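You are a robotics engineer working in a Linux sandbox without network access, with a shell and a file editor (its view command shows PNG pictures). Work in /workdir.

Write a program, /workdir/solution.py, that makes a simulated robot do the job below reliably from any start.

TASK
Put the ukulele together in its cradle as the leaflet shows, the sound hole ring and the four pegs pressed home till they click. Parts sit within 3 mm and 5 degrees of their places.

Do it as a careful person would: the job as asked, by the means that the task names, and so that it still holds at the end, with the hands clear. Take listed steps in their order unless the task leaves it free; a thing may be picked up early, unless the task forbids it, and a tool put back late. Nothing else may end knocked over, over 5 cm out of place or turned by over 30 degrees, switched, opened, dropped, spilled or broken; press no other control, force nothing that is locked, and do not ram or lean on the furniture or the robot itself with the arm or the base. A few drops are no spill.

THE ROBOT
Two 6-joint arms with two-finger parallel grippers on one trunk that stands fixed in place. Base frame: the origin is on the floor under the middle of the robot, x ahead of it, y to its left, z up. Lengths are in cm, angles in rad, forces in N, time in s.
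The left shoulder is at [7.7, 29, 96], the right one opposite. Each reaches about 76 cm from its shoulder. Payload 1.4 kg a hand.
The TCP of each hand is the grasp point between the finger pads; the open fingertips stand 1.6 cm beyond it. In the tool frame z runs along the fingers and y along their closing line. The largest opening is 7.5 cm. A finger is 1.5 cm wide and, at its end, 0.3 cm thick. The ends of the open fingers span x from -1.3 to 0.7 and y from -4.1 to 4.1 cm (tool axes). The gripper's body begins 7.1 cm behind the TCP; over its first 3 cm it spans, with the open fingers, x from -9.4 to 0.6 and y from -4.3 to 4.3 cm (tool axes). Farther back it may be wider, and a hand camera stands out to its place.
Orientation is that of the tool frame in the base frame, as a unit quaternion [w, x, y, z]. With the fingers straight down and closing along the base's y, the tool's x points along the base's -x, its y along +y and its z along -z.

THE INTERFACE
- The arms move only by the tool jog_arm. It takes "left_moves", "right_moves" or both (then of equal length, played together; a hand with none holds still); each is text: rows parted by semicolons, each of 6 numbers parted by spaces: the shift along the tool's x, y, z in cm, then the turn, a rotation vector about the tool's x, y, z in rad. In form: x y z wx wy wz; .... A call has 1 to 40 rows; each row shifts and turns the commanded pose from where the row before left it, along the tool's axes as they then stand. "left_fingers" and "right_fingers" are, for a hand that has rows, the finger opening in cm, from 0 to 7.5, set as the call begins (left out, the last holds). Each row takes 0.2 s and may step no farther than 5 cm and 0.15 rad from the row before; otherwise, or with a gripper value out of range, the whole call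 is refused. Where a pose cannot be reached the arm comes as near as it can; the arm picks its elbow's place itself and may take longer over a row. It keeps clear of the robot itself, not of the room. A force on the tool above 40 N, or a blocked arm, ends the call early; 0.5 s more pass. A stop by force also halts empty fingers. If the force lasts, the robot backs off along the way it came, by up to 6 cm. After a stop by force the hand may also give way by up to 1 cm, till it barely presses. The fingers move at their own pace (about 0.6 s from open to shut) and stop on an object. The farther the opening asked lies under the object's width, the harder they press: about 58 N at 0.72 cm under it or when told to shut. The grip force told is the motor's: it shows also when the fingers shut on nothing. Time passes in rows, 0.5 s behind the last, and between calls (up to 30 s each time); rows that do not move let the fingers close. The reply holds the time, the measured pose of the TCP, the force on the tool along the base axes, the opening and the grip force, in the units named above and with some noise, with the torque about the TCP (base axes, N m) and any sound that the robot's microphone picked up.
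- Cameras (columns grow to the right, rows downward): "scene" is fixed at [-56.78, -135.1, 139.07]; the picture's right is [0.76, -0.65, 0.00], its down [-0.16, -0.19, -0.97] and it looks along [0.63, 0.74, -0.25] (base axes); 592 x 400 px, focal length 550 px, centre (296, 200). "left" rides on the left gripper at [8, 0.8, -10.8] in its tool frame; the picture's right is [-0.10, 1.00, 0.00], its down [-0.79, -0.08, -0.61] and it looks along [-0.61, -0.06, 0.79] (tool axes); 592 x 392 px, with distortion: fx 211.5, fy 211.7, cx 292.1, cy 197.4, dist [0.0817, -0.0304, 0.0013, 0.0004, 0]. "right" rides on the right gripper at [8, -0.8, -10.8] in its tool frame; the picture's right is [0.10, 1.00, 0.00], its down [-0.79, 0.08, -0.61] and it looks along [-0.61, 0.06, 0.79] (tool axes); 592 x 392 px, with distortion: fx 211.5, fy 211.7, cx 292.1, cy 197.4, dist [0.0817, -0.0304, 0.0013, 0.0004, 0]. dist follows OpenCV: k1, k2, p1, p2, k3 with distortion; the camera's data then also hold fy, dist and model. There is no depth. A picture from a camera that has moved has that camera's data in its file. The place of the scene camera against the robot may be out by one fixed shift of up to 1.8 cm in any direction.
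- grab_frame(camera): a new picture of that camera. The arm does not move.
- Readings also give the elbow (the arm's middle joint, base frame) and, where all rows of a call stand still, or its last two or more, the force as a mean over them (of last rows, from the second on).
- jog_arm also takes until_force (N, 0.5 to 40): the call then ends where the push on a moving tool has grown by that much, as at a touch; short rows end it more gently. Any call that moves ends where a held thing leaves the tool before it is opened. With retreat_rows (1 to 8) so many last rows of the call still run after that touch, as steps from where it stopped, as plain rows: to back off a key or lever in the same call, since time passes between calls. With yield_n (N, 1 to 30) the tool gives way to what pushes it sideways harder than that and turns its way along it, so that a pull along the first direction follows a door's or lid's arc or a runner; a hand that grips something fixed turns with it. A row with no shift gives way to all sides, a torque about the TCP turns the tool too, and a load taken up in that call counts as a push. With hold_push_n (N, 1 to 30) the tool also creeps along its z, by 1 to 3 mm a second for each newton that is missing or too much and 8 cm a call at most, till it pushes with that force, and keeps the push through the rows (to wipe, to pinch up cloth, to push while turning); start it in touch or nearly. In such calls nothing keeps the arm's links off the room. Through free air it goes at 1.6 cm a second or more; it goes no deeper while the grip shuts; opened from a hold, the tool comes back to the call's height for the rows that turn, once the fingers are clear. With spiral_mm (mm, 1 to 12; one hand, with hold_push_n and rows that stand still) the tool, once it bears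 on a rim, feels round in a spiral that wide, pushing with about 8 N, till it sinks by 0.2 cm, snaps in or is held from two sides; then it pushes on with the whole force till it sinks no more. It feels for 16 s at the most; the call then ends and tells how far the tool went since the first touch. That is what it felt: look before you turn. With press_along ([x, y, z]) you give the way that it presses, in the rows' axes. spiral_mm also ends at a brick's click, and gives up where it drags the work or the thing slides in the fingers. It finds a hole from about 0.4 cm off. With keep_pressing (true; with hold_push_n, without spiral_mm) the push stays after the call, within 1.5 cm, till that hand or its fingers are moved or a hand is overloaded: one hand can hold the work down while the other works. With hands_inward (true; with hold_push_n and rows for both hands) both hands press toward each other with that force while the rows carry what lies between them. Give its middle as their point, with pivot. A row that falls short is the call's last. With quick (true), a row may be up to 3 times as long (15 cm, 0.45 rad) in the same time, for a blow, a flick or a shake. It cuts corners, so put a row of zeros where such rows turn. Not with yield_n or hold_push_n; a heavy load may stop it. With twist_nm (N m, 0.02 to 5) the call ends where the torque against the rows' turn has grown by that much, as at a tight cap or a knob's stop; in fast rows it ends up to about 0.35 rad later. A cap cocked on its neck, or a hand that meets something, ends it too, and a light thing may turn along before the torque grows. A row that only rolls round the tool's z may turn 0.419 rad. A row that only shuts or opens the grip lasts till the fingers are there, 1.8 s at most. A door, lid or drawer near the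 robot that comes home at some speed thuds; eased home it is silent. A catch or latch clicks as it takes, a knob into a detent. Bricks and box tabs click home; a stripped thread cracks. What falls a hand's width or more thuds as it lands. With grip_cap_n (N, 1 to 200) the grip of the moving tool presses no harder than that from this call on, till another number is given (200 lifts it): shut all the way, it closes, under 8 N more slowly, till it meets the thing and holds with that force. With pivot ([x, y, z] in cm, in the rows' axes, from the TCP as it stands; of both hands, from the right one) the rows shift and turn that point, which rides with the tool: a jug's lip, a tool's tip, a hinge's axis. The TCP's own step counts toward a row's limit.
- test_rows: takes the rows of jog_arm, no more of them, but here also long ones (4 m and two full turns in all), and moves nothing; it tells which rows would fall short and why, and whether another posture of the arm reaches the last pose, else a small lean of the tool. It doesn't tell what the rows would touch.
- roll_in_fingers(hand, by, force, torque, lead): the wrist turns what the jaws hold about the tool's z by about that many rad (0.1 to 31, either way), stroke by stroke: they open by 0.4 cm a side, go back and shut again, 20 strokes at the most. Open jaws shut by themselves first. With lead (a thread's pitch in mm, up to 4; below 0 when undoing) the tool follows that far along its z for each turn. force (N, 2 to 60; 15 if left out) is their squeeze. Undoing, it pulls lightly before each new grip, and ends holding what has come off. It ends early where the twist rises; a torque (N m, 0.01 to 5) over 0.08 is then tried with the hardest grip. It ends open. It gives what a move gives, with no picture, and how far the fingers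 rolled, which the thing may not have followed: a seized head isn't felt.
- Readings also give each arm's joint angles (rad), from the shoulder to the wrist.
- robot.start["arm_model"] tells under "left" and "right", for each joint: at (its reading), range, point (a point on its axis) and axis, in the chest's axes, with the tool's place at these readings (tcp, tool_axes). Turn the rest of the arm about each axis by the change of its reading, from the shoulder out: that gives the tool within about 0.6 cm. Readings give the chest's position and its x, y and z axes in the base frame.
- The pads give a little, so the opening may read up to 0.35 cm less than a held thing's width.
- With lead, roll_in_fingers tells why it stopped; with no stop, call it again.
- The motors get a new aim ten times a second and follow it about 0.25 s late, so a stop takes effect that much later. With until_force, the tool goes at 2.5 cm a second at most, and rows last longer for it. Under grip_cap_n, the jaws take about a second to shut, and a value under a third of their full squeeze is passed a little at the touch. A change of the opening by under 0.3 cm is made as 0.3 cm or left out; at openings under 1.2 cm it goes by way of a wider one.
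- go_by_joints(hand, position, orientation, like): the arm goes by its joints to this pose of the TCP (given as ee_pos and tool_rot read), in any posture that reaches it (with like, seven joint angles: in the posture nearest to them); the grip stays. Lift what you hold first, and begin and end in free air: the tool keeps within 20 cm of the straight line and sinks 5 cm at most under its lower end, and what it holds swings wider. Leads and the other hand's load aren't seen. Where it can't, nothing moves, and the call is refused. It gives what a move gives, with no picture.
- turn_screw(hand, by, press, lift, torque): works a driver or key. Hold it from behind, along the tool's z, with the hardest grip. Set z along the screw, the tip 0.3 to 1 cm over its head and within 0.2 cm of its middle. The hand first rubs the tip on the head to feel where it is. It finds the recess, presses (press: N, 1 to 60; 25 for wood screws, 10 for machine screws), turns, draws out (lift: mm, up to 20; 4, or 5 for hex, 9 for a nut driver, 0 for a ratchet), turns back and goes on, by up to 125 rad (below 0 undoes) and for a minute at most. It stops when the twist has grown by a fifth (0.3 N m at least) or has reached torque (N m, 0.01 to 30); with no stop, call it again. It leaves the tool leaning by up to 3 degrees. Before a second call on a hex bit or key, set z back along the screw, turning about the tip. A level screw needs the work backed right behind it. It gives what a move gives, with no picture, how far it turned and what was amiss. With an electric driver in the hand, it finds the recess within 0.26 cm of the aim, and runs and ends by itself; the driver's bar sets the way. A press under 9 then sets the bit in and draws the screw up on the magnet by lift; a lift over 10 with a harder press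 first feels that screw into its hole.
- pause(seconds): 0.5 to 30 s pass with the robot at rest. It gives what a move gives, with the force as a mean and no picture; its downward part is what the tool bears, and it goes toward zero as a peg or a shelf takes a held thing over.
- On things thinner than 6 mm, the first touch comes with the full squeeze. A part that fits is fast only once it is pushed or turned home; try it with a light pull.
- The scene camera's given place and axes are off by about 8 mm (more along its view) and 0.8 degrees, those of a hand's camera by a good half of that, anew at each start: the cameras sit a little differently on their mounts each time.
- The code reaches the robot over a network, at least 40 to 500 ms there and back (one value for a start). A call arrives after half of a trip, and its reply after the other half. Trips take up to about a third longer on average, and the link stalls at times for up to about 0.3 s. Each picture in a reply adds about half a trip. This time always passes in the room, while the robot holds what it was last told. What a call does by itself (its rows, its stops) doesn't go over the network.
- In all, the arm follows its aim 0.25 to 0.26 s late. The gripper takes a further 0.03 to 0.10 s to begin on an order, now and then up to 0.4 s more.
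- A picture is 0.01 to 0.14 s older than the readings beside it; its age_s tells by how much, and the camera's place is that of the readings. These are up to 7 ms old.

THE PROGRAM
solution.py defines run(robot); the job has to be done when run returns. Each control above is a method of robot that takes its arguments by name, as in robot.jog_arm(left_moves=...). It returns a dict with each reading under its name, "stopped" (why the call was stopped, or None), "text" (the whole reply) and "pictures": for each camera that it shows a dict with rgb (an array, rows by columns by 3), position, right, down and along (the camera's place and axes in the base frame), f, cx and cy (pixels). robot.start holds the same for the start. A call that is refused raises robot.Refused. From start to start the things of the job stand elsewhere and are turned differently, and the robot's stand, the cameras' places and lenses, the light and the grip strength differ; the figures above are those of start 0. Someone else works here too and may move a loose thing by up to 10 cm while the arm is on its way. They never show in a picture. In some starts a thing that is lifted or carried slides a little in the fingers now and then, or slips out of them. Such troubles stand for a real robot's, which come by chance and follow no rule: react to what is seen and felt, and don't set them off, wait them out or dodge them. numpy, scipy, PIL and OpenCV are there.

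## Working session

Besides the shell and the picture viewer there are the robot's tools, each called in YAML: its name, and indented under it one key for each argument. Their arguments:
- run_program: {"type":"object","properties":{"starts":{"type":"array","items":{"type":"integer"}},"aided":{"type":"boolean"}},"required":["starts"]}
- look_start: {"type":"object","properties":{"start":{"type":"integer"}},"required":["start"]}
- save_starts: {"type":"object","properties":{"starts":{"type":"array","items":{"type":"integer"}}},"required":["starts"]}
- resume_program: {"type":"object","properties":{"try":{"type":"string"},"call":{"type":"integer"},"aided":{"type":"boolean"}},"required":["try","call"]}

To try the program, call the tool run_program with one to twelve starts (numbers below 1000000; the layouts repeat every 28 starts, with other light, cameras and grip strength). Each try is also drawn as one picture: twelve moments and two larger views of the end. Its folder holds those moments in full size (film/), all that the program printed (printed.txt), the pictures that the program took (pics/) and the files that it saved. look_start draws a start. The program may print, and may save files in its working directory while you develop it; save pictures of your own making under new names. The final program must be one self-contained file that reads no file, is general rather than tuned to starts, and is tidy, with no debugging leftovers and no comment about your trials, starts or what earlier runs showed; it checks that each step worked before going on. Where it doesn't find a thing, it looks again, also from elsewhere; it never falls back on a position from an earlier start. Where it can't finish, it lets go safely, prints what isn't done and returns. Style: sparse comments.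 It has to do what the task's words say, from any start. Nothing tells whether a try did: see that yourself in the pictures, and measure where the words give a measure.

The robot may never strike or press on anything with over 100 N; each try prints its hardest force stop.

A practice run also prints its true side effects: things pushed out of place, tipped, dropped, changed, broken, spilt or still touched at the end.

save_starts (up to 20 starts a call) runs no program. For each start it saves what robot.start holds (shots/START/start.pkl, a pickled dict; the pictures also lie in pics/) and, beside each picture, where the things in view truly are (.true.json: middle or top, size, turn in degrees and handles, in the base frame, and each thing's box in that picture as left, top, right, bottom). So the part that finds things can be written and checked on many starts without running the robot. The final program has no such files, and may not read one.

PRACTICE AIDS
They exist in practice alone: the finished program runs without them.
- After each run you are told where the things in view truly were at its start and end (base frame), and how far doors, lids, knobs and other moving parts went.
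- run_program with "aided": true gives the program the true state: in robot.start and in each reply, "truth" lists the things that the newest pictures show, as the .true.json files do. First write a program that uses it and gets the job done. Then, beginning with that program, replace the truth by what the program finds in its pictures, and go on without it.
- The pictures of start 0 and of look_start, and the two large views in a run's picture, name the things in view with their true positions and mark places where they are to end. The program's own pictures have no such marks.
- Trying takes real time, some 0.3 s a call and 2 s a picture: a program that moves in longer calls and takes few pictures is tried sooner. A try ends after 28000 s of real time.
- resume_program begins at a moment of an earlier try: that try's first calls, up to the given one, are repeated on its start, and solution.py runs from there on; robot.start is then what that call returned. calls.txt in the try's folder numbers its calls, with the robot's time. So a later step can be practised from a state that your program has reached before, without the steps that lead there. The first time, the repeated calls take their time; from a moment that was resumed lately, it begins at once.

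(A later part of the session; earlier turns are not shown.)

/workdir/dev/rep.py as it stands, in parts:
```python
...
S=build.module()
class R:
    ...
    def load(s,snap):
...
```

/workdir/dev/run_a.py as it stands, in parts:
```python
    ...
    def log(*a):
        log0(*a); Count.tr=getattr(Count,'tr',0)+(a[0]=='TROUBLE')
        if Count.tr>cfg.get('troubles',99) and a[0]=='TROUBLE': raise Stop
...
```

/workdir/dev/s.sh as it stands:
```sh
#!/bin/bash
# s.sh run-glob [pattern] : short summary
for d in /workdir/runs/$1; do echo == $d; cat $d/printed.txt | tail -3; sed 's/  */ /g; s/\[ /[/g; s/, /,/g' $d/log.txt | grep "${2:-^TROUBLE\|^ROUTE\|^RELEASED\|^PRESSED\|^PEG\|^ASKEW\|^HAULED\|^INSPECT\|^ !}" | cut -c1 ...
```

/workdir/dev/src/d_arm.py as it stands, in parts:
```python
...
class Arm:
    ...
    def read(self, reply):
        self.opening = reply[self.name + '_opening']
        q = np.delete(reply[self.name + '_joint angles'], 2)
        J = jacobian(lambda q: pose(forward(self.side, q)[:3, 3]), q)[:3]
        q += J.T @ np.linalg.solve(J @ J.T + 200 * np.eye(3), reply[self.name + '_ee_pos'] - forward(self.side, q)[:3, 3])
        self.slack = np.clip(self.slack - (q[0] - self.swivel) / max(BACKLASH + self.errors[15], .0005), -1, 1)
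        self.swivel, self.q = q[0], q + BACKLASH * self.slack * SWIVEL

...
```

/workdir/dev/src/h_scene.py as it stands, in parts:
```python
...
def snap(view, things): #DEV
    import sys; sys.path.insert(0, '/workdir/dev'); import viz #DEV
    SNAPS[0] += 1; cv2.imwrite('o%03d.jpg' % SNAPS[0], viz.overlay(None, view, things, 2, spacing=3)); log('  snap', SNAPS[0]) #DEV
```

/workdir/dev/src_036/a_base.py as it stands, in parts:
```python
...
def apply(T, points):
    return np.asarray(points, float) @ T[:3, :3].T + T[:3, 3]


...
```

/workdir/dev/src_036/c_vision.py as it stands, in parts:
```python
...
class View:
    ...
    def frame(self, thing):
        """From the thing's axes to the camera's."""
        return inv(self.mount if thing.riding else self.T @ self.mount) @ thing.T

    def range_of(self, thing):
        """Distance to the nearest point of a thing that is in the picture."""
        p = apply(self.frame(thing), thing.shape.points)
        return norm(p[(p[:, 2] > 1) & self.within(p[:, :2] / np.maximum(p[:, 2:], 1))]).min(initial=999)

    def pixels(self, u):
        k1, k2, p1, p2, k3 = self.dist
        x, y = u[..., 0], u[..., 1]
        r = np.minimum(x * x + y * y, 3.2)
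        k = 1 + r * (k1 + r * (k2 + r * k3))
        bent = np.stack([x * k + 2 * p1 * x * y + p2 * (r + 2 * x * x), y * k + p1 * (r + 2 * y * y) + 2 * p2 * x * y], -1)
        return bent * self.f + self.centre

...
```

```bash
cd /workdir/dev; cat > t20.py <<'EOF'
import re,sys,numpy as np,collections
for run in sys.argv[1:]:
    L=open('/workdir/runs/%s/log.txt'%run).read().split('\n'); on=False; C=collections.defaultdict(list); n=0
    for l in L:
        if l.startswith('ROUTE'): on=l.startswith('ROUTE fretboard')
        m=re.findall(r'T\[([^\]]*)\] y(\S+) t(\d+)',l)
        if on and len(m)==2 and (l.startswith('  adv') or l.startswith('insert') or l.startswith('RELEASED')):
            f,k=[np.array(eval(x[0])) for x in m]; 
            yaw=(k[0]-float(re.findall(r'.',"0")[0]))
            d=f-k
            if d[2]<2.85 and abs(d[0])<1.5:
                if l.startswith('  adv'): C[(round(d[0],1),round(d[1],1))].append(round(d[2],1))
        if on and (l.startswith('insert') or l.startswith('RELEASED')):
            print(run,l[:150])
            if C:
                xs=sorted({k[0] for k in C}); ys=sorted({k[1] for k in C})
                print('     ',' '.join('%7.1f'%y for y in ys))
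                for x in xs: print('%5.1f'%x,' '.join('%3d/%.1f'%(len(C[x,y]),min(C[x,y])) if C.get((x,y)) else '       ' for y in ys))
            C=collections.defaultdict(list)
EOF
python t20.py 037_start3 037_start2 037_start5 037_start11
```

```text
037_start3 insert fretboard 0 False -0.02 [-0.01  0.36  0.00] T[52.7, -11.5, 81.1] y-91.0 t0 T[52.5, -18.5, 78.4] y-91.0 t1
          6.1     6.2     6.3     6.4     6.5     6.6     6.7     6.8     6.9     7.0
 -0.1           1/2.6   1/2.6                                                        
  0.0                   1/2.8   2/2.6                           2/2.7                
  0.1           2/2.7   5/2.6   8/2.6   1/2.6   2/2.6  22/2.6  36/2.6  21/2.6  24/2.6
  0.2           3/2.6                                   7/2.6   5/2.6  12/2.6   3/2.7
  0.3           1/2.6           2/2.7   1/2.7   1/2.7   1/2.7                        
  0.4                   4/2.6                                                        
  0.5   2/2.7   6/2.7                                                                
  0.6           1/2.7                                                                
037_start3 insert fretboard 1 False -0.08 [ 0.10 -0.25 -0.00] T[52.7, -11.9, 81.1] y-90.0 t1 T[52.6, -18.6, 78.4] y-91.0 t1
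          6.1     6.2     6.3     6.4     6.5     6.6     6.7     6.8     6.9     7.0
 -0.1                   2/2.6   2/2.6                   4/2.6   1/2.7                
  0.0   1/2.6   3/2.6   2/2.6   2/2.6   2/2.7                   5/2.6   9/2.6        
  0.1   4/2.7   4/2.6   1/2.6   3/2.6   2/2.7   1/2.7  10/2.6  21/2.6  23/2.6   2/2.6
  0.2   2/2.7   6/2.6   4/2.6   3/2.6           1/2.6  11/2.7   2/2.7   2/2.7   2/2.7
  0.3   1/2.7           3/2.7   4/2.6   2/2.6   1/2.7   1/2.7           2/2.7   2/2.7
  0.4   2/2.7   2/2.7   2/2.7   1/2.7   1/2.7                                        
  0.5           1/2.7                                                                
037_start3 insert fretboard 2 False 0.19 [0.11 0.31 0.00] T[52.8, -11.5, 81.2] y-90.0 t0 T[52.6, -18.5, 78.6] y-90.0 t0
          6.3     6.4     6.5     6.6     6.7     6.8     6.9     7.0     7.1
 -0.6                                                   1/2.7                
 -0.5                                   1/2.7   1/2.6                        
 -0.4                   1/2.6           1/2.7           3/2.6                
 -0.3           2/2.6   2/2.6   1/2.7           5/2.6                        
 -0.2   4/2.6   3/2.6   3/2.6   1/2.6   2/2.6   1/2.6   2/2.6   1/2.6        
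 -0.1   1/2.6   8/2.6   3/2.6   4/2.6   1/2.6           3/2.6   7/2.6   1/2.7
  0.0           4/2.6   7/2.6   4/2.6   2/2.6   1/2.6   5/2.6  20/2.5   7/2.6
  0.1           6/2.6   3/2.6   4/2.6   2/2.6   2/2.6   1/2.7   2/2.7        
  0.2                   3/2.6   1/2.6   1/2.6           2/2.7   1/2.6        
  0.3                   2/2.6                                                
037_start3 insert fretboard 0 True -0.10 [-0.09  0.21  0.00] T[52.7, -11.5, 80.8] y-91.0 t0 T[52.6, -18.4, 78.7] y-90.0 t0
          6.4     6.5     6.7     6.9     7.0
 -0.1   1/2.6                                
  0.0   1/2.6                   1/2.4   1/2.6
  0.1                           4/2.1        
  0.2   2/2.6   5/2.6   2/2.6                
037_start3 RELEASED fretboard False T[52.7, -11.5, 80.8] y-91.0 t0 T[52.6, -18.4, 78.7] y-90.0 t0
037_start2 insert fretboard 0 False 0.12 [0.24 0.34 0.00] T[52.6, -6.7, 81.2] y-92.0 t1 T[52.4, -13.7, 78.7] y-92.0 t1
          6.2     6.3     6.4     6.5     6.6     6.7     6.8     6.9     7.0
 -0.1                   5/2.6           1/2.6                                
  0.0                   1/2.7                           1/2.6                
  0.1                   3/2.7   5/2.7                   2/2.7   2/2.5        
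  0.2                          17/2.6   6/2.6   9/2.6  13/2.5  24/2.5  22/2.5
  0.3           5/2.7   8/2.6   2/2.7   2/2.6   2/2.6   5/2.5   4/2.5   4/2.5
  0.4   3/2.7           1/2.7                                                
037_start2 insert fretboard 1 False 0.17 [-0.37  0.35  0.00] T[52.1, -6.6, 81.1] y-93.0 t2 T[51.9, -13.5, 78.5] y-93.0 t1
          6.3     6.4     6.5     6.6     6.7     6.8     6.9     7.0
 -0.2   1/2.8   1/2.6   2/2.6                                        
 -0.1           4/2.6   2/2.6                   1/2.6                
  0.0                   9/2.6   1/2.6   1/2.6  13/2.5  11/2.5   8/2.6
  0.1                   1/2.6   1/2.7   5/2.6  22/2.5  27/2.5   2/2.5
  0.2           1/2.7   6/2.6           1/2.6  10/2.6  24/2.5   4/2.5
  0.3                                   1/2.6   2/2.6                
037_start2 insert fretboard 2 False 0.26 [ 0.28  0.29 -0.00] T[52.7, -6.6, 81.2] y-92.0 t1 T[52.5, -13.6, 78.7] y-92.0 t1
          6.1     6.2     6.3     6.4     6.5     6.6     6.7     6.8     6.9     7.0     7.1     7.2     7.3
 -0.3                                                           1/2.6   5/2.6                                
 -0.2                                                   1/2.7   2/2.7                                        
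 -0.1                                   1/2.6   3/2.6   3/2.6                                                
  0.0                   1/2.6   4/2.7                                                                        
  0.1                   2/2.6   2/2.7           1/2.7   4/2.6           5/2.5   6/2.5   1/2.7                
  0.2   2/2.6           2/2.7   7/2.6   7/2.6   1/2.7           4/2.5   7/2.5   2/2.5   4/2.6                
  0.3   5/2.6           2/2.6   4/2.6   6/2.6           2/2.7   1/2.7   1/2.7           1/2.6   1/2.7        
  0.4   1/2.6           3/2.7   2/2.6   2/2.7           6/2.7   1/2.7   1/2.6   1/2.7           2/2.7   3/2.7
  0.5           3/2.6   1/2.7   2/2.7           2/2.7           1/2.7   7/2.6   8/2.6   3/2.7           3/2.7
  0.6           7/2.7   2/2.7           1/2.7   3/2.7   1/2.7   4/2.7   2/2.7                                
  0.7                                                   1/2.7                                                
037_start2 insert fretboard 0 True -0.34 [-0.11  0.30  0.00] T[52.6, -6.7, 80.7] y-91.0 t1 T[52.4, -13.6, 78.5] y-92.0 t1
          6.2     6.3     6.4     6.5     6.7     6.9
 -0.1   1/2.6   4/2.6                                
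  0.1                                   1/2.7   2/2.2
  0.2                   2/2.7   1/2.7           2/2.2
  0.3                   9/2.7   1/2.7                
037_start2 RELEASED fretboard False T[52.7, -6.6, 80.8] y-92.0 t0 T[52.4, -13.6, 78.7] y-92.0 t0
037_start5 insert fretboard 0 True -0.20 [ 0.02 -0.03 -0.00] T[53.0, 3.2, 81.0] y-91.0 t1 T[52.9, -3.7, 78.6] y-91.0 t0
          6.3     6.4     6.5     6.7     6.8     6.9     7.0     7.2     7.3     7.4
  0.0                   1/2.7   1/2.6                                                
  0.1           1/2.6           1/2.6           2/2.3   1/2.5   1/2.6   1/2.6   2/2.6
  0.2   7/2.6   2/2.6                   3/2.3   5/2.3   5/2.5   2/2.6   2/2.6   1/2.7
037_start5 RELEASED fretboard False T[53.0, 3.2, 80.8] y-91.0 t0 T[52.9, -3.7, 78.7] y-91.0 t0
037_start11 insert fretboard 0 True 0.00 [ 0.06  0.12 -0.00] T[51.6, -1.7, 80.8] y-90.0 t0 T[51.6, -8.6, 78.6] y-90.0 t0
          5.8     5.9     6.2     6.4     6.6     6.7     6.8     6.9     7.0     7.1
 -0.2   2/2.7                                                                        
 -0.1                                           1/2.6   3/2.5   1/2.4   1/2.6        
  0.0   2/2.6   2/2.6   1/2.6           1/2.6           3/2.4   6/2.2   3/2.6   3/2.6
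  0.1                           1/2.6                   2/2.6           2/2.6        
  0.2                                                   2/2.6                        
037_start11 RELEASED fretboard False T[51.6, -1.7, 80.8] y-90.0 t0 T[51.6, -8.6, 78.7] y-90.0 t0
```

```bash
cd /workdir/dev; ./s.sh '037_start5' '.' 190 | awk '/^ROUTE nut/{c++} c==1' | grep -v '^travel\|^ adv' | sed -n 1,18p; ./s.sh '037_start2' '.' 190 | awk '/^ROUTE nut/{c++} c==4' | grep -v '^travel\|^ adv' | sed -n 1,50p
```

```text
ROUTE nut 0.46 left lean/tilt [-37.50 0.00] [-0.50 0.00 2.39] [-3.50 20.46 1.29] True
look left 0.76 0 [-0.10 0.14 -0.00 -0.27 -0.51 -0.41] body 0.84 223 ring 0.62 149 nut 0.66 17
 refit ring 0.62 0.77 1.00
 refit nut 0.66 0.49 0.89
 snap 45
look left 0.72 0 [-0.01 -0.04 0.06 0.11 0.01 -0.05] body 0.79 169 ring 0.60 169 nut 0.75 16
 refit ring 0.60 0.76 1.00
 snap 46
gripped nut 0.51 0.38 [-0.04 0.04 -0.06 -0.16 0.04 -0.33]
look left 0.77 0 [0.09 -0.01 0.03 0.00 -0.06 0.05] body 0.81 208 ring 0.68 178 nut 0.54 22
 held [0.10 -0.01 0.07 0.24 -3.02 0.45] [-3.52 20.50 3.91] [3.11 0.13] T[50.4,43.1,79.0] y-92.0 t1 T[52.9,-3.7,78.7] y-91.0 t0
 refit ring 0.68 0.77 1.00
 refit nut 0.66 0.81 0.87
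 snap 47
look left 0.75 0 [0.23 0.16 -0.20 -0.36 -0.07 1.08] body 0.81 66 neck 0.68 392 peg 0.94 37 peg 0.90 62 peg 0.90 64 nut 0.64 20
 held [0.15 -0.01 -0.06 -0.34 0.44 0.38] [0.02 -29.99 8.04] [0.25 0.81] T[52.3,-7.5,83.1] y-92.0 t1 T[52.9,-3.7,78.7] y-91.0 t0
 refit nut 0.94 1.15 0.85
 snap 48
ROUTE nut 1.21 right lean/tilt [-45.00 0.00] [0.66 0.00 2.31] [-8.67 -31.23 -0.02] True
look right 0.79 0 [-0.13 0.20 0.04 -0.49 -0.28 0.65] neck 0.58 204 bridge 0.89 301 nut 0.54 16
 refit nut 0.77 0.90 1.00
 snap 65
look right 0.79 0 [0.06 -0.06 -0.03 0.01 0.01 -0.24] neck 0.55 172 bridge 0.90 372 peg 0.75 25 nut 0.60 27
 refit nut 0.60 0.75 1.00
 snap 66
gripped nut 0.51 0.32 [-0.01 -0.15 0.07 0.05 -0.20 -0.50]
look right 0.83 0 [0.01 0.01 0.04 0.06 0.09 0.06] neck 0.63 215 bridge 0.92 440 peg 0.88 25 peg 0.81 25 nut 0.70 21
 held [-0.03 0.07 -0.08 0.01 0.52 0.54] [-9.40 -31.07 3.25] [1.73 -1.50] T[42.6,-18.4,78.0] y26.0 t5 T[52.3,-13.5,78.7] y-92.0 t0
 snap 67
look right 0.64 0 [0.11 0.13 -0.19 -0.36 0.14 -0.23] body 0.68 76 neck 0.62 434 bridge 0.92 48 peg 0.54 84 peg 0.40 50 peg 0.81 28 nut 0.89 19
 held [-0.06 0.02 0.01 -0.01 0.24 0.33] [0.42 -29.87 8.43] [-0.65 -0.27] T[52.7,-17.2,83.1] y88.0 t6 T[52.3,-13.5,78.7] y-92.0 t0
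 refit peg 0.54 0.99 0.82
 refit peg 0.63 0.97 0.67
 snap 68
look right 0.67 0 [0.01 -0.06 0.02 0.08 0.15 -0.06] body 0.81 70 neck 0.65 439 bridge 0.80 103 peg 0.48 89 peg 0.58 51 peg 0.83 28 nut 0.92 22
 held [-0.02 -0.00 -0.03 -0.33 -0.42 -0.05] [0.36 -30.11 7.00] [1.12 -0.24] T[52.6,-17.5,81.7] y87.0 t6 T[52.3,-13.5,78.7] y-92.0 t0
 refit peg 0.48 0.93 0.89
 refit peg 0.58 0.99 0.66
 snap 69
against 0.54 [-0.01 0.16 -0.00] T[52.7,-17.4,81.2] y87.0 t7 T[52.3,-13.5,78.7] y-92.0 t0
twist 0.30 [0.05 0.24 -0.00] T[52.8,-17.4,81.0] y87.0 t6 T[52.3,-13.5,78.7] y-92.0 t0
twist 0.14 [0.18 0.25 -0.00] T[52.9,-17.3,80.8] y88.0 t6 T[52.4,-13.5,78.7] y-92.0 t0
twist 0.15 [0.14 0.13 -0.00] T[52.9,-17.3,80.8] y87.0 t6 T[52.3,-13.5,78.7] y-92.0 t0
twist 0.09 [0.10 0.24 -0.00] T[52.9,-17.3,80.8] y87.0 t6 T[52.3,-13.5,78.7] y-92.0 t1
insert nut 0 True 0.09 [0.10 0.24 -0.00] T[52.9,-17.3,80.8] y87.0 t6 T[52.3,-13.5,78.7] y-92.0 t1
RELEASED nut False T[52.9,-17.4,80.8] y88.0 t0 T[52.4,-13.5,78.7] y-92.0 t0
look right 0.71 0 [-0.03 0.03 -0.03 0.10 -0.40 -0.03] body 0.73 11 neck 0.73 381 peg 0.44 54 peg 0.40 58 peg 0.89 78
 refit peg 0.68 0.96 0.77
 refit peg 0.76 0.87 0.99
 snap 70
CONFIRM nut 0.84 54 0.90 0.83 [0.42 -0.11 -0.90] 15.22 [0.23 -0.03 -0.02 9.75] [7.47 -6.26 0.10] T[52.9,-17.4,80.8] y88.0 t0 T[52.4,-13.5,78.7] y-92.0 t0
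 snap 71
look right 0.65 0 [0.20 -0.01 0.02 -0.20 0.44 -0.01] body 0.80 134 neck 0.62 448 bridge 0.87 45 peg 0.72 51 peg 0.39 67
 refit peg 0.55 0.94 0.73
 snap 72
CONFIRM nut 0.74 39 0.86 0.96 [0.89 0.15 -0.43] 16.06 [0.19 -0.05 0.13 4.05] [2.31 -3.17 -0.99] T[52.9,-17.4,80.8] y88.0 t0 T[52.4,-13.5,78.7] y-92.0 t0
 snap 73
look right 0.82 0 [-0.21 -0.11 0.05 0.06 -0.02 -0.15] neck 0.95 240 bridge 0.87 80
 snap 74
gripped nut 3.60 3.54 [0.02 -0.05 -0.29 -0.05 -0.21 -0.17]
RELEASED nut False T[52.3,-17.4,80.8] y89.0 t0 T[52.4,-13.6,78.7] y-92.0 t0
look right 0.75 0 [0.19 -0.03 -0.06 0.35 -0.25 0.14] neck 0.76 264 bridge 0.86 133 peg 0.42 21
 refit peg 1.00 0.73 0.10
 snap 75
CONFIRM nut 0.97 41 0.83 0.92 [0.44 0.25 -0.87] 21.84 [0.04 0.01 -0.05 3.13] [-2.86 -0.88 0.91] T[52.3,-17.4,80.8] y89.0 t0 T[52.4,-13.6,78.7] y-92.0 t0
 snap 76
look right 0.67 0 [0.05 -0.09 -0.05 -0.06 0.17 -0.22] body 0.81 93 neck 0.50 519 peg 1.00 4 peg 0.66 32
 refit peg 0.66 1.17 0.28
```

```bash
cd /workdir/dev; cat > crop.py <<'EOF'
"""crop.py run kind snap... : raw + overlay crops around a part"""
import sys,numpy as np,cv2
from rep import *
run,kind=sys.argv[1:3]; r=R(run); tiles=[]
for sn in map(int,sys.argv[3:]):
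    job,arm,v,d=r.load(sn)
    ps=[p for p in job.parts if p.name==kind]; p=min(ps,key=lambda p:(not p.riding,v.range_of(p)))
    c=S.apply(v.frame(p),p.middle); px=v.pixels(c[:2]/c[2]).astype(int); h=int(__import__('os').environ.get('H',60))
    o=cv2.imread(r.d+'/o%03d.jpg'%sn); raw=v.rgb[...,::-1].clip(0,255)
    raw=(255*(raw/255)**.7).astype(np.uint8)
    a=cv2.resize(cv2.getRectSubPix(raw,(2*h,2*h),tuple(map(float,px))),(360,360),interpolation=cv2.INTER_CUBIC)
    b=cv2.resize(cv2.getRectSubPix(o,(4*h,4*h),tuple(map(float,2*px+.5))),(360,360),interpolation=cv2.INTER_CUBIC)
    cv2.putText(a,str(sn),(5,20),0,.7,(0,255,255),2); tiles.append(np.vstack([a,b]))
cv2.imwrite('/tmp/c.jpg',np.hstack(tiles))
EOF
python crop.py 037_start5 nut 45 46 47 48; cp /tmp/c.jpg /tmp/c5.jpg; python crop.py 037_start2 nut 66 69 71 73; cp /tmp/c.jpg /tmp/c2.jpg
```

```text
Traceback (most recent call last):
  File "/workdir/dev/crop.py", line 6, in <module>
    job,arm,v,d=r.load(sn)
                ~~~~~~^^^^
  File "/workdir/dev/rep.py", line 11, in load
    i=s.index(snap); d=s.D[i]; f=s.pics[i]; p=json.load(open(f[:-4]+'.json')); p=dict(p.get('camera',p)) if isinstance(p.get('camera'),dict) else p
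  File "/workdir/dev/rep.py", line 9, in index
    def index(s,snap): return max(i for i,d in enumerate(s.D) if d['snap']==snap)
                              ~~~^^^^^^^^^^^^^^^^^^^^^^^^^^^^^^^^^^^^^^^^^^^^^^^^
ValueError: max() iterable argument is empty
```

View /tmp/c5.jpg

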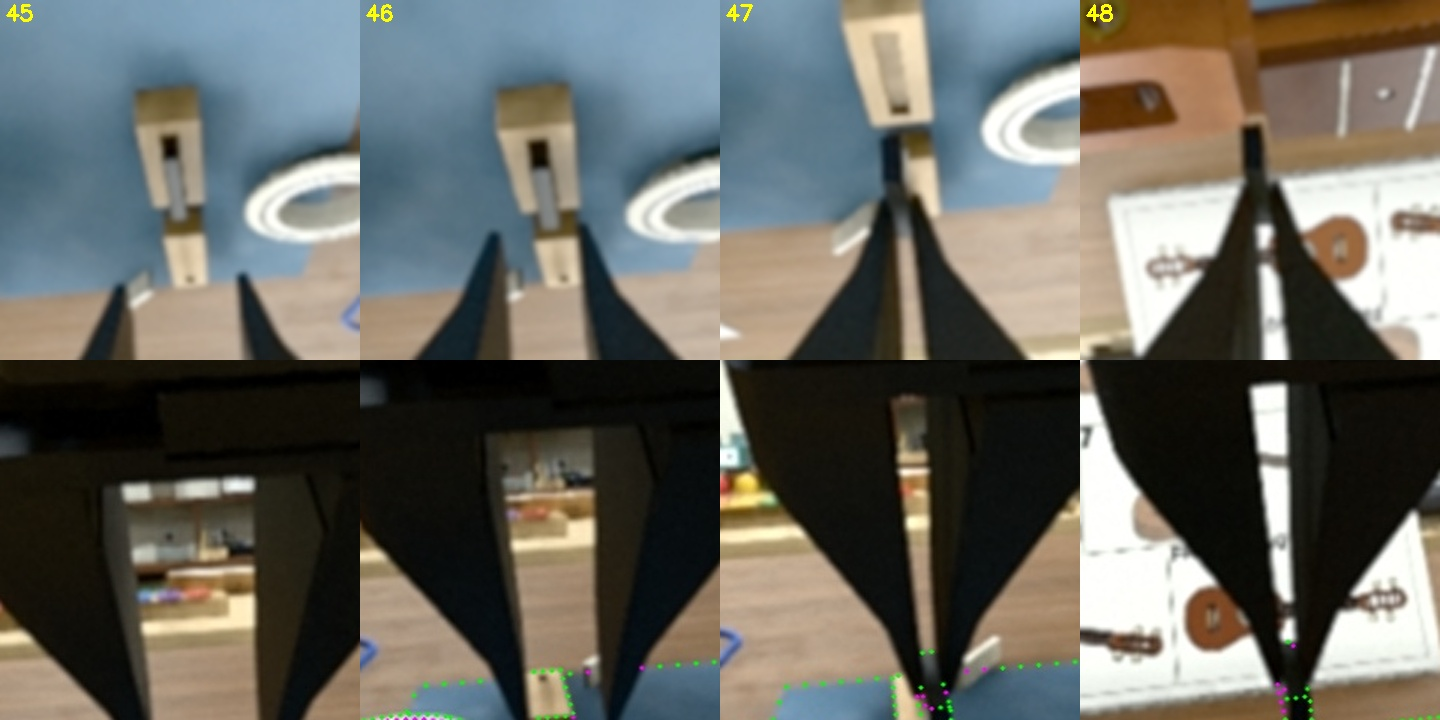

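View /tmp/c2.jpg

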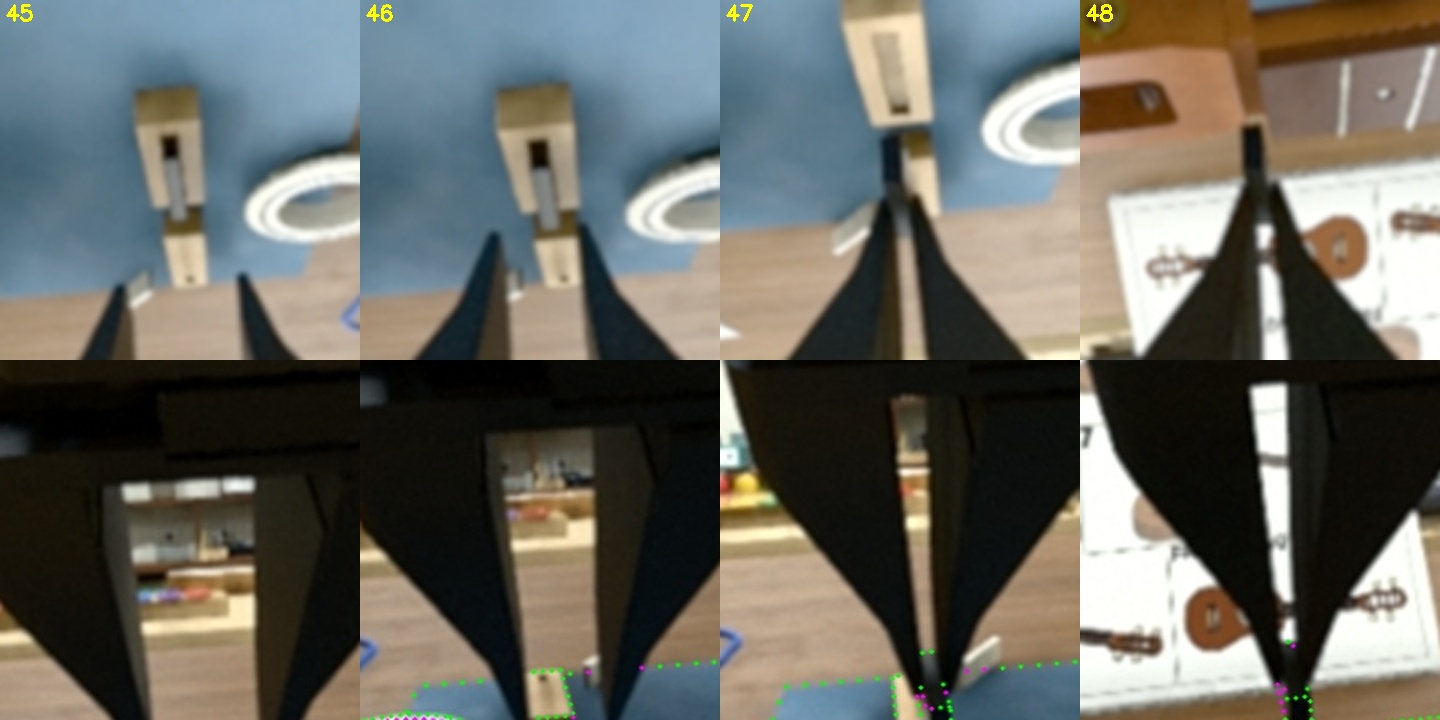

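```bash
cd /workdir/dev; python - <<'EOF'
import re
L=open('/workdir/runs/037_start11/log.txt').read().split('\n')
i=[k for k,l in enumerate(L) if l.startswith('CHECKPOINT 11')][0]
n=0
for l in L[i:]:
    l=re.sub(' +',' ',l)
    if l.startswith(('ROUTE','insert','wobble',' press r','PEG','touch',' held')): print(l[:175]); n+=1
    if n>52: break
print()
i=[k for k,l in enumerate(L) if l.startswith('CHECKPOINT 10')][0]
for l in L[i:]:
    l=re.sub(' +',' ',l)
    if l.startswith(('ROUTE','insert','wobble',' press r','PEG','touch')): print(l[:175])
    if l.startswith('PEG'): break
EOF
```

```text
ROUTE peg 0.60 right lean/tilt [-30.00 0.00] [-5.80 0.00 1.30] [ 1.69 -47.95 1.63] True
 held [-0.03 0.01 0.09 -0.03 -0.13 0.09] [ 1.57 -47.99 4.31] [-0.28 0.56] T[50.5, -15.4, 79.6] y-89.0 t90 T[52.0, -8.6, 78.7] y-89.0 t0
touch left 1.22 [ 0.35 -0.20 -0.91]
 held [-0.00 0.01 0.02 0.04 0.14 0.05] [ 8.05 -34.94 4.69] [-0.61 0.17] T[59.5, -17.2, 79.6] y92.0 t91 T[52.0, -8.6, 78.6] y-89.0 t0
 held [0.01 0.00 0.00 0.04 0.12 0.02] [ 8.52 -35.22 5.09] [-1.07 -0.04] T[59.9, -17.5, 80.0] y91.0 t90 T[52.0, -8.6, 78.7] y-89.0 t0
 held [ 0.02 -0.00 -0.03 0.00 0.31 -0.09] [ 5.19 -35.15 4.59] [-0.33 0.01] T[50.4, -15.5, 79.5] y-89.0 t90 T[52.0, -8.6, 78.6] y-89.0 t0
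insert peg 0 0 3.04 [-0.00 0.03 -0.12] [-3.04 -0.04 -0.08 0.63] T[50.4, -15.5, 79.5] y-89.0 t90 T[52.0, -8.6, 78.6] y-89.0 t0
wobble 0 -0.15 3.00 [-0.00 0.09 -0.21] T[50.4, -15.5, 79.5] y-89.0 t90 T[52.0, -8.6, 78.6] y-89.0 t0
wobble 0 0.10 1.88 [-0.00 0.02 -0.07] T[50.1, -15.5, 79.5] y-90.0 t90 T[51.8, -8.6, 78.7] y-90.0 t0
 press r 0.77 1.95 [-0.00 0.01 -0.04] [-0.22 -0.40 -0.22] T[50.1, -15.5, 79.5] y-90.0 t90 T[51.8, -8.6, 78.6] y-90.0 t0
 press r 1.39 1.91 [-0.00 0.04 -0.09] [-0.09 -0.50 -0.15] T[50.1, -15.5, 79.5] y-90.0 t90 T[51.8, -8.6, 78.6] y-90.0 t0
 press r 1.96 1.84 [-0.00 0.05 -0.10] [-0.04 -0.31 -0.10] T[50.1, -15.5, 79.5] y-90.0 t90 T[51.8, -8.6, 78.6] y-90.0 t0
 press r 2.59 1.80 [-0.00 0.06 -0.09] [ 0.01 -0.36 -0.14] T[50.1, -15.5, 79.5] y-90.0 t90 T[51.8, -8.6, 78.6] y-90.0 t0
 press r 3.20 1.76 [-0.00 0.06 -0.08] [ 0.05 -0.50 -0.13] T[50.1, -15.5, 79.5] y-90.0 t90 T[51.7, -8.6, 78.6] y-90.0 t0
 press r 3.81 1.71 [-0.00 0.05 -0.06] [ 0.05 -0.41 -0.06] T[50.0, -15.5, 79.5] y-90.0 t90 T[51.7, -8.6, 78.6] y-90.0 t0
 press r 4.34 1.60 [-0.00 0.06 -0.10] [ 0.06 -0.40 -0.02] T[50.0, -15.5, 79.5] y-90.0 t90 T[51.7, -8.6, 78.6] y-90.0 t0
 press r 4.88 1.51 [-0.00 0.07 -0.10] [ 0.01 -0.23 -0.04] T[50.0, -15.5, 79.5] y-90.0 t90 T[51.7, -8.6, 78.6] y-90.0 t0
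 press r 5.25 1.28 [-0.00 0.07 -0.12] [ 0.11 0.04 -0.34] T[49.8, -15.4, 79.5] y-91.0 t90 T[51.6, -8.6, 78.6] y-91.0 t0
 press r 5.78 1.17 [-0.00 0.08 -0.13] [ 0.28 -0.31 -0.49] T[49.7, -15.4, 79.5] y-91.0 t90 T[51.5, -8.6, 78.6] y-91.0 t0
 press r 6.35 1.10 [-0.00 0.10 -0.11] [ 0.10 -0.33 -0.63] T[49.7, -15.4, 79.5] y-91.0 t90 T[51.5, -8.6, 78.6] y-91.0 t0
 press r 6.79 0.93 [-0.00 0.08 -0.12] [ 0.09 -0.27 -0.60] T[49.5, -15.4, 79.5] y-91.0 t90 T[51.4, -8.6, 78.6] y-91.0 t0
 press r 7.32 0.82 [-0.00 0.10 -0.11] [ 0.15 -0.00 -0.85] T[49.4, -15.4, 79.5] y-92.0 t90 T[51.3, -8.6, 78.6] y-92.0 t0
 press r 7.79 0.67 [-0.00 0.11 -0.10] [ 0.19 0.02 -1.13] T[49.3, -15.3, 79.5] y-92.0 t90 T[51.2, -8.6, 78.6] y-92.0 t0
 press r 8.29 0.55 [-0.00 0.10 -0.13] [ 0.31 -0.23 -1.22] T[49.2, -15.3, 79.5] y-92.0 t90 T[51.1, -8.6, 78.6] y-92.0 t0
 press r 8.58 0.26 [-0.00 0.11 -0.08] [ 0.33 0.11 -1.45] T[49.0, -15.3, 79.5] y-93.0 t90 T[51.0, -8.5, 78.6] y-93.0 t0
 press r 9.17 0.21 [-0.00 0.11 -0.16] [ 0.46 -0.33 -1.43] T[48.9, -15.3, 79.5] y-93.0 t90 T[50.9, -8.5, 78.7] y-93.0 t0
 press r 9.81 0.20 [-0.00 0.12 -0.15] [ 0.42 -0.33 -1.43] T[48.9, -15.3, 79.5] y-93.0 t90 T[50.9, -8.5, 78.7] y-93.0 t0
 press r 10.44 0.17 [-0.00 0.12 -0.16] [ 0.43 -0.39 -1.42] T[54.1, -17.6, 79.6] y89.0 t90 T[50.9, -8.5, 78.7] y-93.0 t0
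 press r 11.07 0.14 [-0.00 0.13 -0.16] [ 0.42 -0.43 -1.39] T[54.1, -17.6, 79.6] y89.0 t90 T[50.9, -8.5, 78.7] y-93.0 t0
 press r 11.69 0.11 [-0.00 0.11 -0.17] [ 0.40 -0.45 -1.34] T[48.7, -19.5, 79.6] y-93.0 t90 T[50.9, -8.5, 78.7] y-93.0 t0
PEG False T[54.3, -17.6, 79.6] y88.0 t89 T[51.0, -8.5, 78.7] y-93.0 t0
 held [-0.01 -0.06 0.04 -0.02 -0.13 -0.49] [ 3.01 -35.33 4.69] [-1.21 -0.64] T[54.3, -17.6, 79.6] y88.0 t89 T[51.0, -8.5, 78.7] y-93.0 t0
 press r 0.74 2.25 [-0.00 -0.02 -0.07] [ 0.68 -2.79 0.45] T[54.3, -17.6, 79.6] y88.0 t89 T[51.0, -8.5, 78.6] y-93.0 t0
 press r 1.37 2.22 [-0.00 -0.01 -0.13] [ 0.76 -2.86 0.48] T[54.3, -17.6, 79.6] y88.0 t89 T[51.0, -8.5, 78.6] y-92.0 t0
 press r 2.02 2.21 [-0.00 -0.01 -0.12] [ 0.76 -2.84 0.48] T[54.3, -17.6, 79.6] y88.0 t89 T[51.0, -8.5, 78.6] y-92.0 t0
 press r 2.65 2.17 [-0.00 -0.01 -0.15] [ 0.72 -2.75 0.50] T[54.3, -17.6, 79.6] y88.0 t89 T[51.0, -8.5, 78.6] y-92.0 t0
 press r 3.30 2.16 [-0.00 -0.02 -0.15] [ 0.68 -2.77 0.49] T[54.3, -17.6, 79.6] y88.0 t89 T[51.0, -8.5, 78.6] y-93.0 t0
 press r 3.89 2.10 [-0.00 -0.01 -0.17] [ 0.65 -2.66 0.52] T[54.3, -17.6, 79.6] y88.0 t89 T[51.0, -8.5, 78.6] y-93.0 t0
 press r 4.49 2.04 [-0.00 -0.02 -0.18] [ 0.63 -2.56 0.53] T[54.3, -17.6, 79.6] y88.0 t89 T[51.0, -8.5, 78.6] y-93.0 t0
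 press r 5.01 1.93 [-0.00 -0.03 -0.18] [ 0.58 -2.46 0.56] T[54.3, -17.6, 79.6] y88.0 t89 T[51.0, -8.5, 78.6] y-93.0 t0
 press r 5.60 1.87 [-0.00 -0.01 -0.16] [ 0.70 -2.66 0.48] T[54.2, -17.6, 79.6] y88.0 t89 T[51.0, -8.5, 78.6] y-93.0 t0
 press r 6.20 1.82 [-0.00 -0.02 -0.24] [ 0.75 -2.85 0.48] T[54.2, -17.6, 79.6] y88.0 t89 T[51.0, -8.5, 78.6] y-93.0 t0
 press r 6.82 1.78 [-0.00 -0.04 -0.24] [ 0.72 -2.77 0.48] T[54.2, -17.6, 79.6] y88.0 t89 T[50.9, -8.5, 78.7] y-93.0 t0
 press r 7.43 1.73 [-0.00 -0.04 -0.25] [ 0.78 -2.88 0.43] T[54.2, -17.6, 79.6] y88.0 t89 T[50.9, -8.5, 78.7] y-93.0 t0
 press r 8.07 1.71 [-0.00 -0.05 -0.26] [ 0.78 -2.88 0.44] T[48.9, -15.3, 79.6] y-93.0 t90 T[50.9, -8.5, 78.7] y-93.0 t0
 press r 8.71 1.69 [-0.00 -0.05 -0.26] [ 0.68 -2.83 0.42] T[48.9, -15.3, 79.6] y-93.0 t90 T[50.9, -8.5, 78.7] y-93.0 t0
 press r 9.37 1.68 [-0.00 -0.03 -0.27] [ 0.71 -2.88 0.44] T[48.9, -15.3, 79.6] y-93.0 t90 T[50.9, -8.5, 78.7] y-93.0 t0
 press r 9.99 1.64 [-0.00 -0.02 -0.28] [ 0.79 -2.87 0.49] T[48.7, -19.5, 79.6] y-93.0 t90 T[50.9, -8.5, 78.7] y-93.0 t0
 press r 10.62 1.61 [-0.00 -0.02 -0.31] [ 0.83 -2.99 0.50] T[48.9, -15.3, 79.6] y-93.0 t90 T[50.9, -8.5, 78.7] y-93.0 t0
 press r 11.27 1.60 [-0.00 -0.03 -0.32] [ 0.82 -2.96 0.50] T[48.9, -15.3, 79.6] y-93.0 t90 T[50.9, -8.5, 78.7] y-93.0 t0
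ROUTE peg 1.67 right lean/tilt [-22.50 0.00] [-5.89 0.00 1.32] [ 2.83 -35.28 4.62] True
touch left 1.21 [ 0.35 -0.20 -0.91]
 press r 0.61 2.08 [-0.00 -0.01 0.02] [0.94 0.45 0.64] T[49.0, -15.3, 79.5] y-92.0 t90 T[50.9, -8.6, 78.7] y-92.0 t0

ROUTE peg 0.00 right lean/tilt [0.00 0.00] [-6.43 0.00 1.20] [ -2.35 -48.01 1.61] True
touch left 1.24 [ 0.35 -0.20 -0.91]
insert peg 0 0 2.72 [-0.00 0.04 -0.10] [-2.72 0.07 -0.00 1.62] T[47.8, -19.6, 79.6] y-90.0 t88 T[52.0, -8.6, 78.7] y-89.0 t0
wobble 0 -0.15 2.55 [-0.00 -0.03 -0.15] T[47.8, -19.7, 79.6] y-89.0 t89 T[52.0, -8.6, 78.6] y-89.0 t0
wobble 0 0.10 2.51 [-0.00 -0.03 -0.13] T[47.8, -19.7, 79.6] y-89.0 t89 T[52.0, -8.6, 78.6] y-89.0 t0
wobble 0.15 -0.05 2.43 [-0.00 0.05 -0.18] T[47.9, -19.6, 79.6] y-89.0 t89 T[52.0, -8.6, 78.6] y-89.0 t0
wobble -0.15 -0.05 1.87 [-0.00 0.02 -0.21] T[50.5, -15.4, 79.5] y-89.0 t90 T[52.0, -8.6, 78.7] y-89.0 t0
 press r 0.73 1.94 [-0.00 0.02 -0.03] [0.29 0.64 0.00] T[50.5, -15.4, 79.5] y-89.0 t90 T[52.0, -8.6, 78.7] y-89.0 t0
 press r 1.26 1.85 [ 0.00 -0.03 0.01] [0.13 0.34 0.07] T[50.5, -15.4, 79.5] y-89.0 t90 T[52.0, -8.6, 78.7] y-89.0 t0
 press r 1.86 1.82 [ 0.00 -0.03 0.03] [0.09 0.46 0.01] T[50.5, -15.4, 79.5] y-89.0 t90 T[52.0, -8.6, 78.7] y-89.0 t0
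 press r 2.40 1.75 [ 0.00 -0.03 0.03] [0.09 0.42 0.00] T[50.5, -15.4, 79.5] y-89.0 t90 T[52.0, -8.6, 78.7] y-89.0 t0
 press r 3.01 1.73 [ 0.00 -0.05 -0.00] [0.13 0.41 0.01] T[50.5, -15.4, 79.5] y-89.0 t90 T[52.0, -8.6, 78.7] y-89.0 t0
 press r 3.58 1.67 [ 0.00 -0.05 0.03] [ 0.10 0.33 -0.03] T[50.5, -15.4, 79.5] y-89.0 t90 T[52.0, -8.6, 78.7] y-89.0 t0
 press r 4.19 1.65 [ 0.00 -0.06 0.02] [ 0.12 0.39 -0.01] T[50.5, -15.4, 79.5] y-89.0 t90 T[52.0, -8.6, 78.7] y-89.0 t0
 press r 4.77 1.60 [ 0.00 -0.07 0.01] [ 0.06 0.38 -0.01] T[50.5, -15.4, 79.5] y-89.0 t90 T[52.0, -8.6, 78.7] y-89.0 t0
 press r 5.36 1.56 [ 0.00 -0.07 0.01] [ 0.11 0.36 -0.04] T[50.5, -15.4, 79.5] y-89.0 t90 T[52.0, -8.6, 78.7] y-89.0 t0
 press r 5.93 1.51 [ 0.00 -0.04 0.03] [0.25 0.25 0.06] T[50.5, -15.4, 79.5] y-89.0 t90 T[52.0, -8.6, 78.7] y-89.0 t0
 press r 6.52 1.47 [ 0.00 -0.06 0.03] [0.11 0.39 0.06] T[50.5, -15.4, 79.5] y-89.0 t90 T[52.0, -8.6, 78.7] y-89.0 t0
 press r 7.07 1.40 [ 0.00 -0.04 0.07] [0.11 0.49 0.16] T[50.5, -15.4, 79.6] y-89.0 t90 T[52.0, -8.6, 78.7] y-89.0 t0
 press r 7.62 1.33 [ 0.00 -0.04 0.08] [0.08 0.56 0.15] T[50.5, -15.4, 79.6] y-89.0 t90 T[52.0, -8.6, 78.7] y-89.0 t0
 press r 8.22 1.29 [ 0.00 -0.04 0.09] [0.11 0.44 0.42] T[50.5, -15.4, 79.6] y-89.0 t90 T[52.0, -8.6, 78.7] y-89.0 t0
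 press r 8.84 1.28 [ 0.00 -0.07 0.05] [0.09 0.48 0.39] T[50.5, -15.4, 79.6] y-89.0 t90 T[52.0, -8.6, 78.7] y-89.0 t0
 press r 9.42 1.23 [ 0.00 -0.07 0.07] [0.21 0.39 0.35] T[50.5, -15.4, 79.6] y-89.0 t90 T[52.0, -8.6, 78.7] y-89.0 t0
 press r 9.35 0.68 [ 0.00 -0.06 0.11] [ 0.52 -0.79 0.32] T[50.5, -15.4, 79.6] y-89.0 t90 T[52.0, -8.6, 78.7] y-89.0 t0
 press r 9.51 0.30 [ 0.00 -0.06 0.13] [ 0.52 -0.73 0.33] T[50.5, -15.4, 79.6] y-89.0 t90 T[52.1, -8.6, 78.7] y-89.0 t0
 press r 9.71 -0.05 [ 0.00 -0.04 0.15] [ 0.42 -0.83 0.38] T[50.6, -15.4, 79.6] y-89.0 t90 T[52.1, -8.6, 78.7] y-89.0 t0
 press r 9.69 -0.57 [ 0.00 -0.08 0.18] [ 0.36 -0.57 0.33] T[50.6, -15.4, 79.6] y-89.0 t90 T[52.1, -8.6, 78.7] y-89.0 t0
PEG True T[50.5, -15.4, 79.5] y-89.0 t90 T[52.0, -8.6, 78.7] y-89.0 t0
```

```bash
cd /workdir/dev; ls; ls src; wc src/*; cat cfg.txt; cat build.py
```

```text
__pycache__
_all.py
b_shapes_0.bak
ba.py
build.py
cfg.txt
common.py
crop.py
e1.py
e2.py
ed.py
fing.py
fitfing.py
fitpar.py
kin1.py
l.sh
layouts.py
lg.sh
m.jpg
m.png
m2.png
mont.py
ortho.py
ov
pts.py
rep.py
rows.pkl
run_a.py
run_c.py
run_fing.py
run_parts.py
run_rep.py
run_survey.py
s.sh
src
src_036
src_ctx6
surv.py
sv.pkl
t1.py
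t10.py
t11.py
t12.py
t13.py
t14.py
t15.py
t16.py
t17.py
t18.py
t19.py
t2.py
t20.py
t3.py
t4.py
t5.py
t6.py
t7.py
t8.py
t9.py
tab.py
views.pkl
views2.pkl
viz.py
x1.py
xlib.py
a_base.py
b_shapes.py
c_vision.py
d_arm.py
e_find.py
f_parts.py
g_space.py
h_scene.py
i_hands.py
j_job.py
    76    245   1800 src/a_base.py
   269   1596  13046 src/b_shapes.py
   193   1459  10793 src/c_vision.py
   261   1838  13594 src/d_arm.py
   124   1004   7613 src/e_find.py
   170   1198   8637 src/f_parts.py
   185   1374   9996 src/g_space.py
   299   2086  16944 src/h_scene.py
   349   1909  16690 src/i_hands.py
   247   1094  10926 src/j_job.py
  2173  13803 110039 total
{'all':dict(also=('neck',),troubles=5)}
import re,glob,sys,types
def source(upto=None,strip=True):
    fs=[f for f in sorted(glob.glob('/workdir/dev/src/*.py')) if upto is None or f.split('/')[-1][0]<=upto]
    s='\n\n'.join(open(f).read() for f in fs)
    return re.sub(r'\bv\((-?[\d.]+)\)',r'\1',s) if strip else s
def module(upto=None):
    m=types.ModuleType('S'); s=source(upto); open('/workdir/dev/_all.py','w').write(s); exec(compile(s,'/workdir/dev/_all.py','exec'),m.__dict__); return m
if __name__=='__main__':
    s=source()
    if '--final' in sys.argv: sys.argv.remove('--final'); s=re.sub(r'\n{4,}','\n\n\n',''.join(l for l in s.splitlines(True) if '#DEV' not in l)).rstrip()+'\n'
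    if len(sys.argv)>1: s+='\n\n'+'\n'.join(open(f).read() for f in sys.argv[1:])
    open('/workdir/solution.py','w').write(s); compile(s,'s','exec')
```

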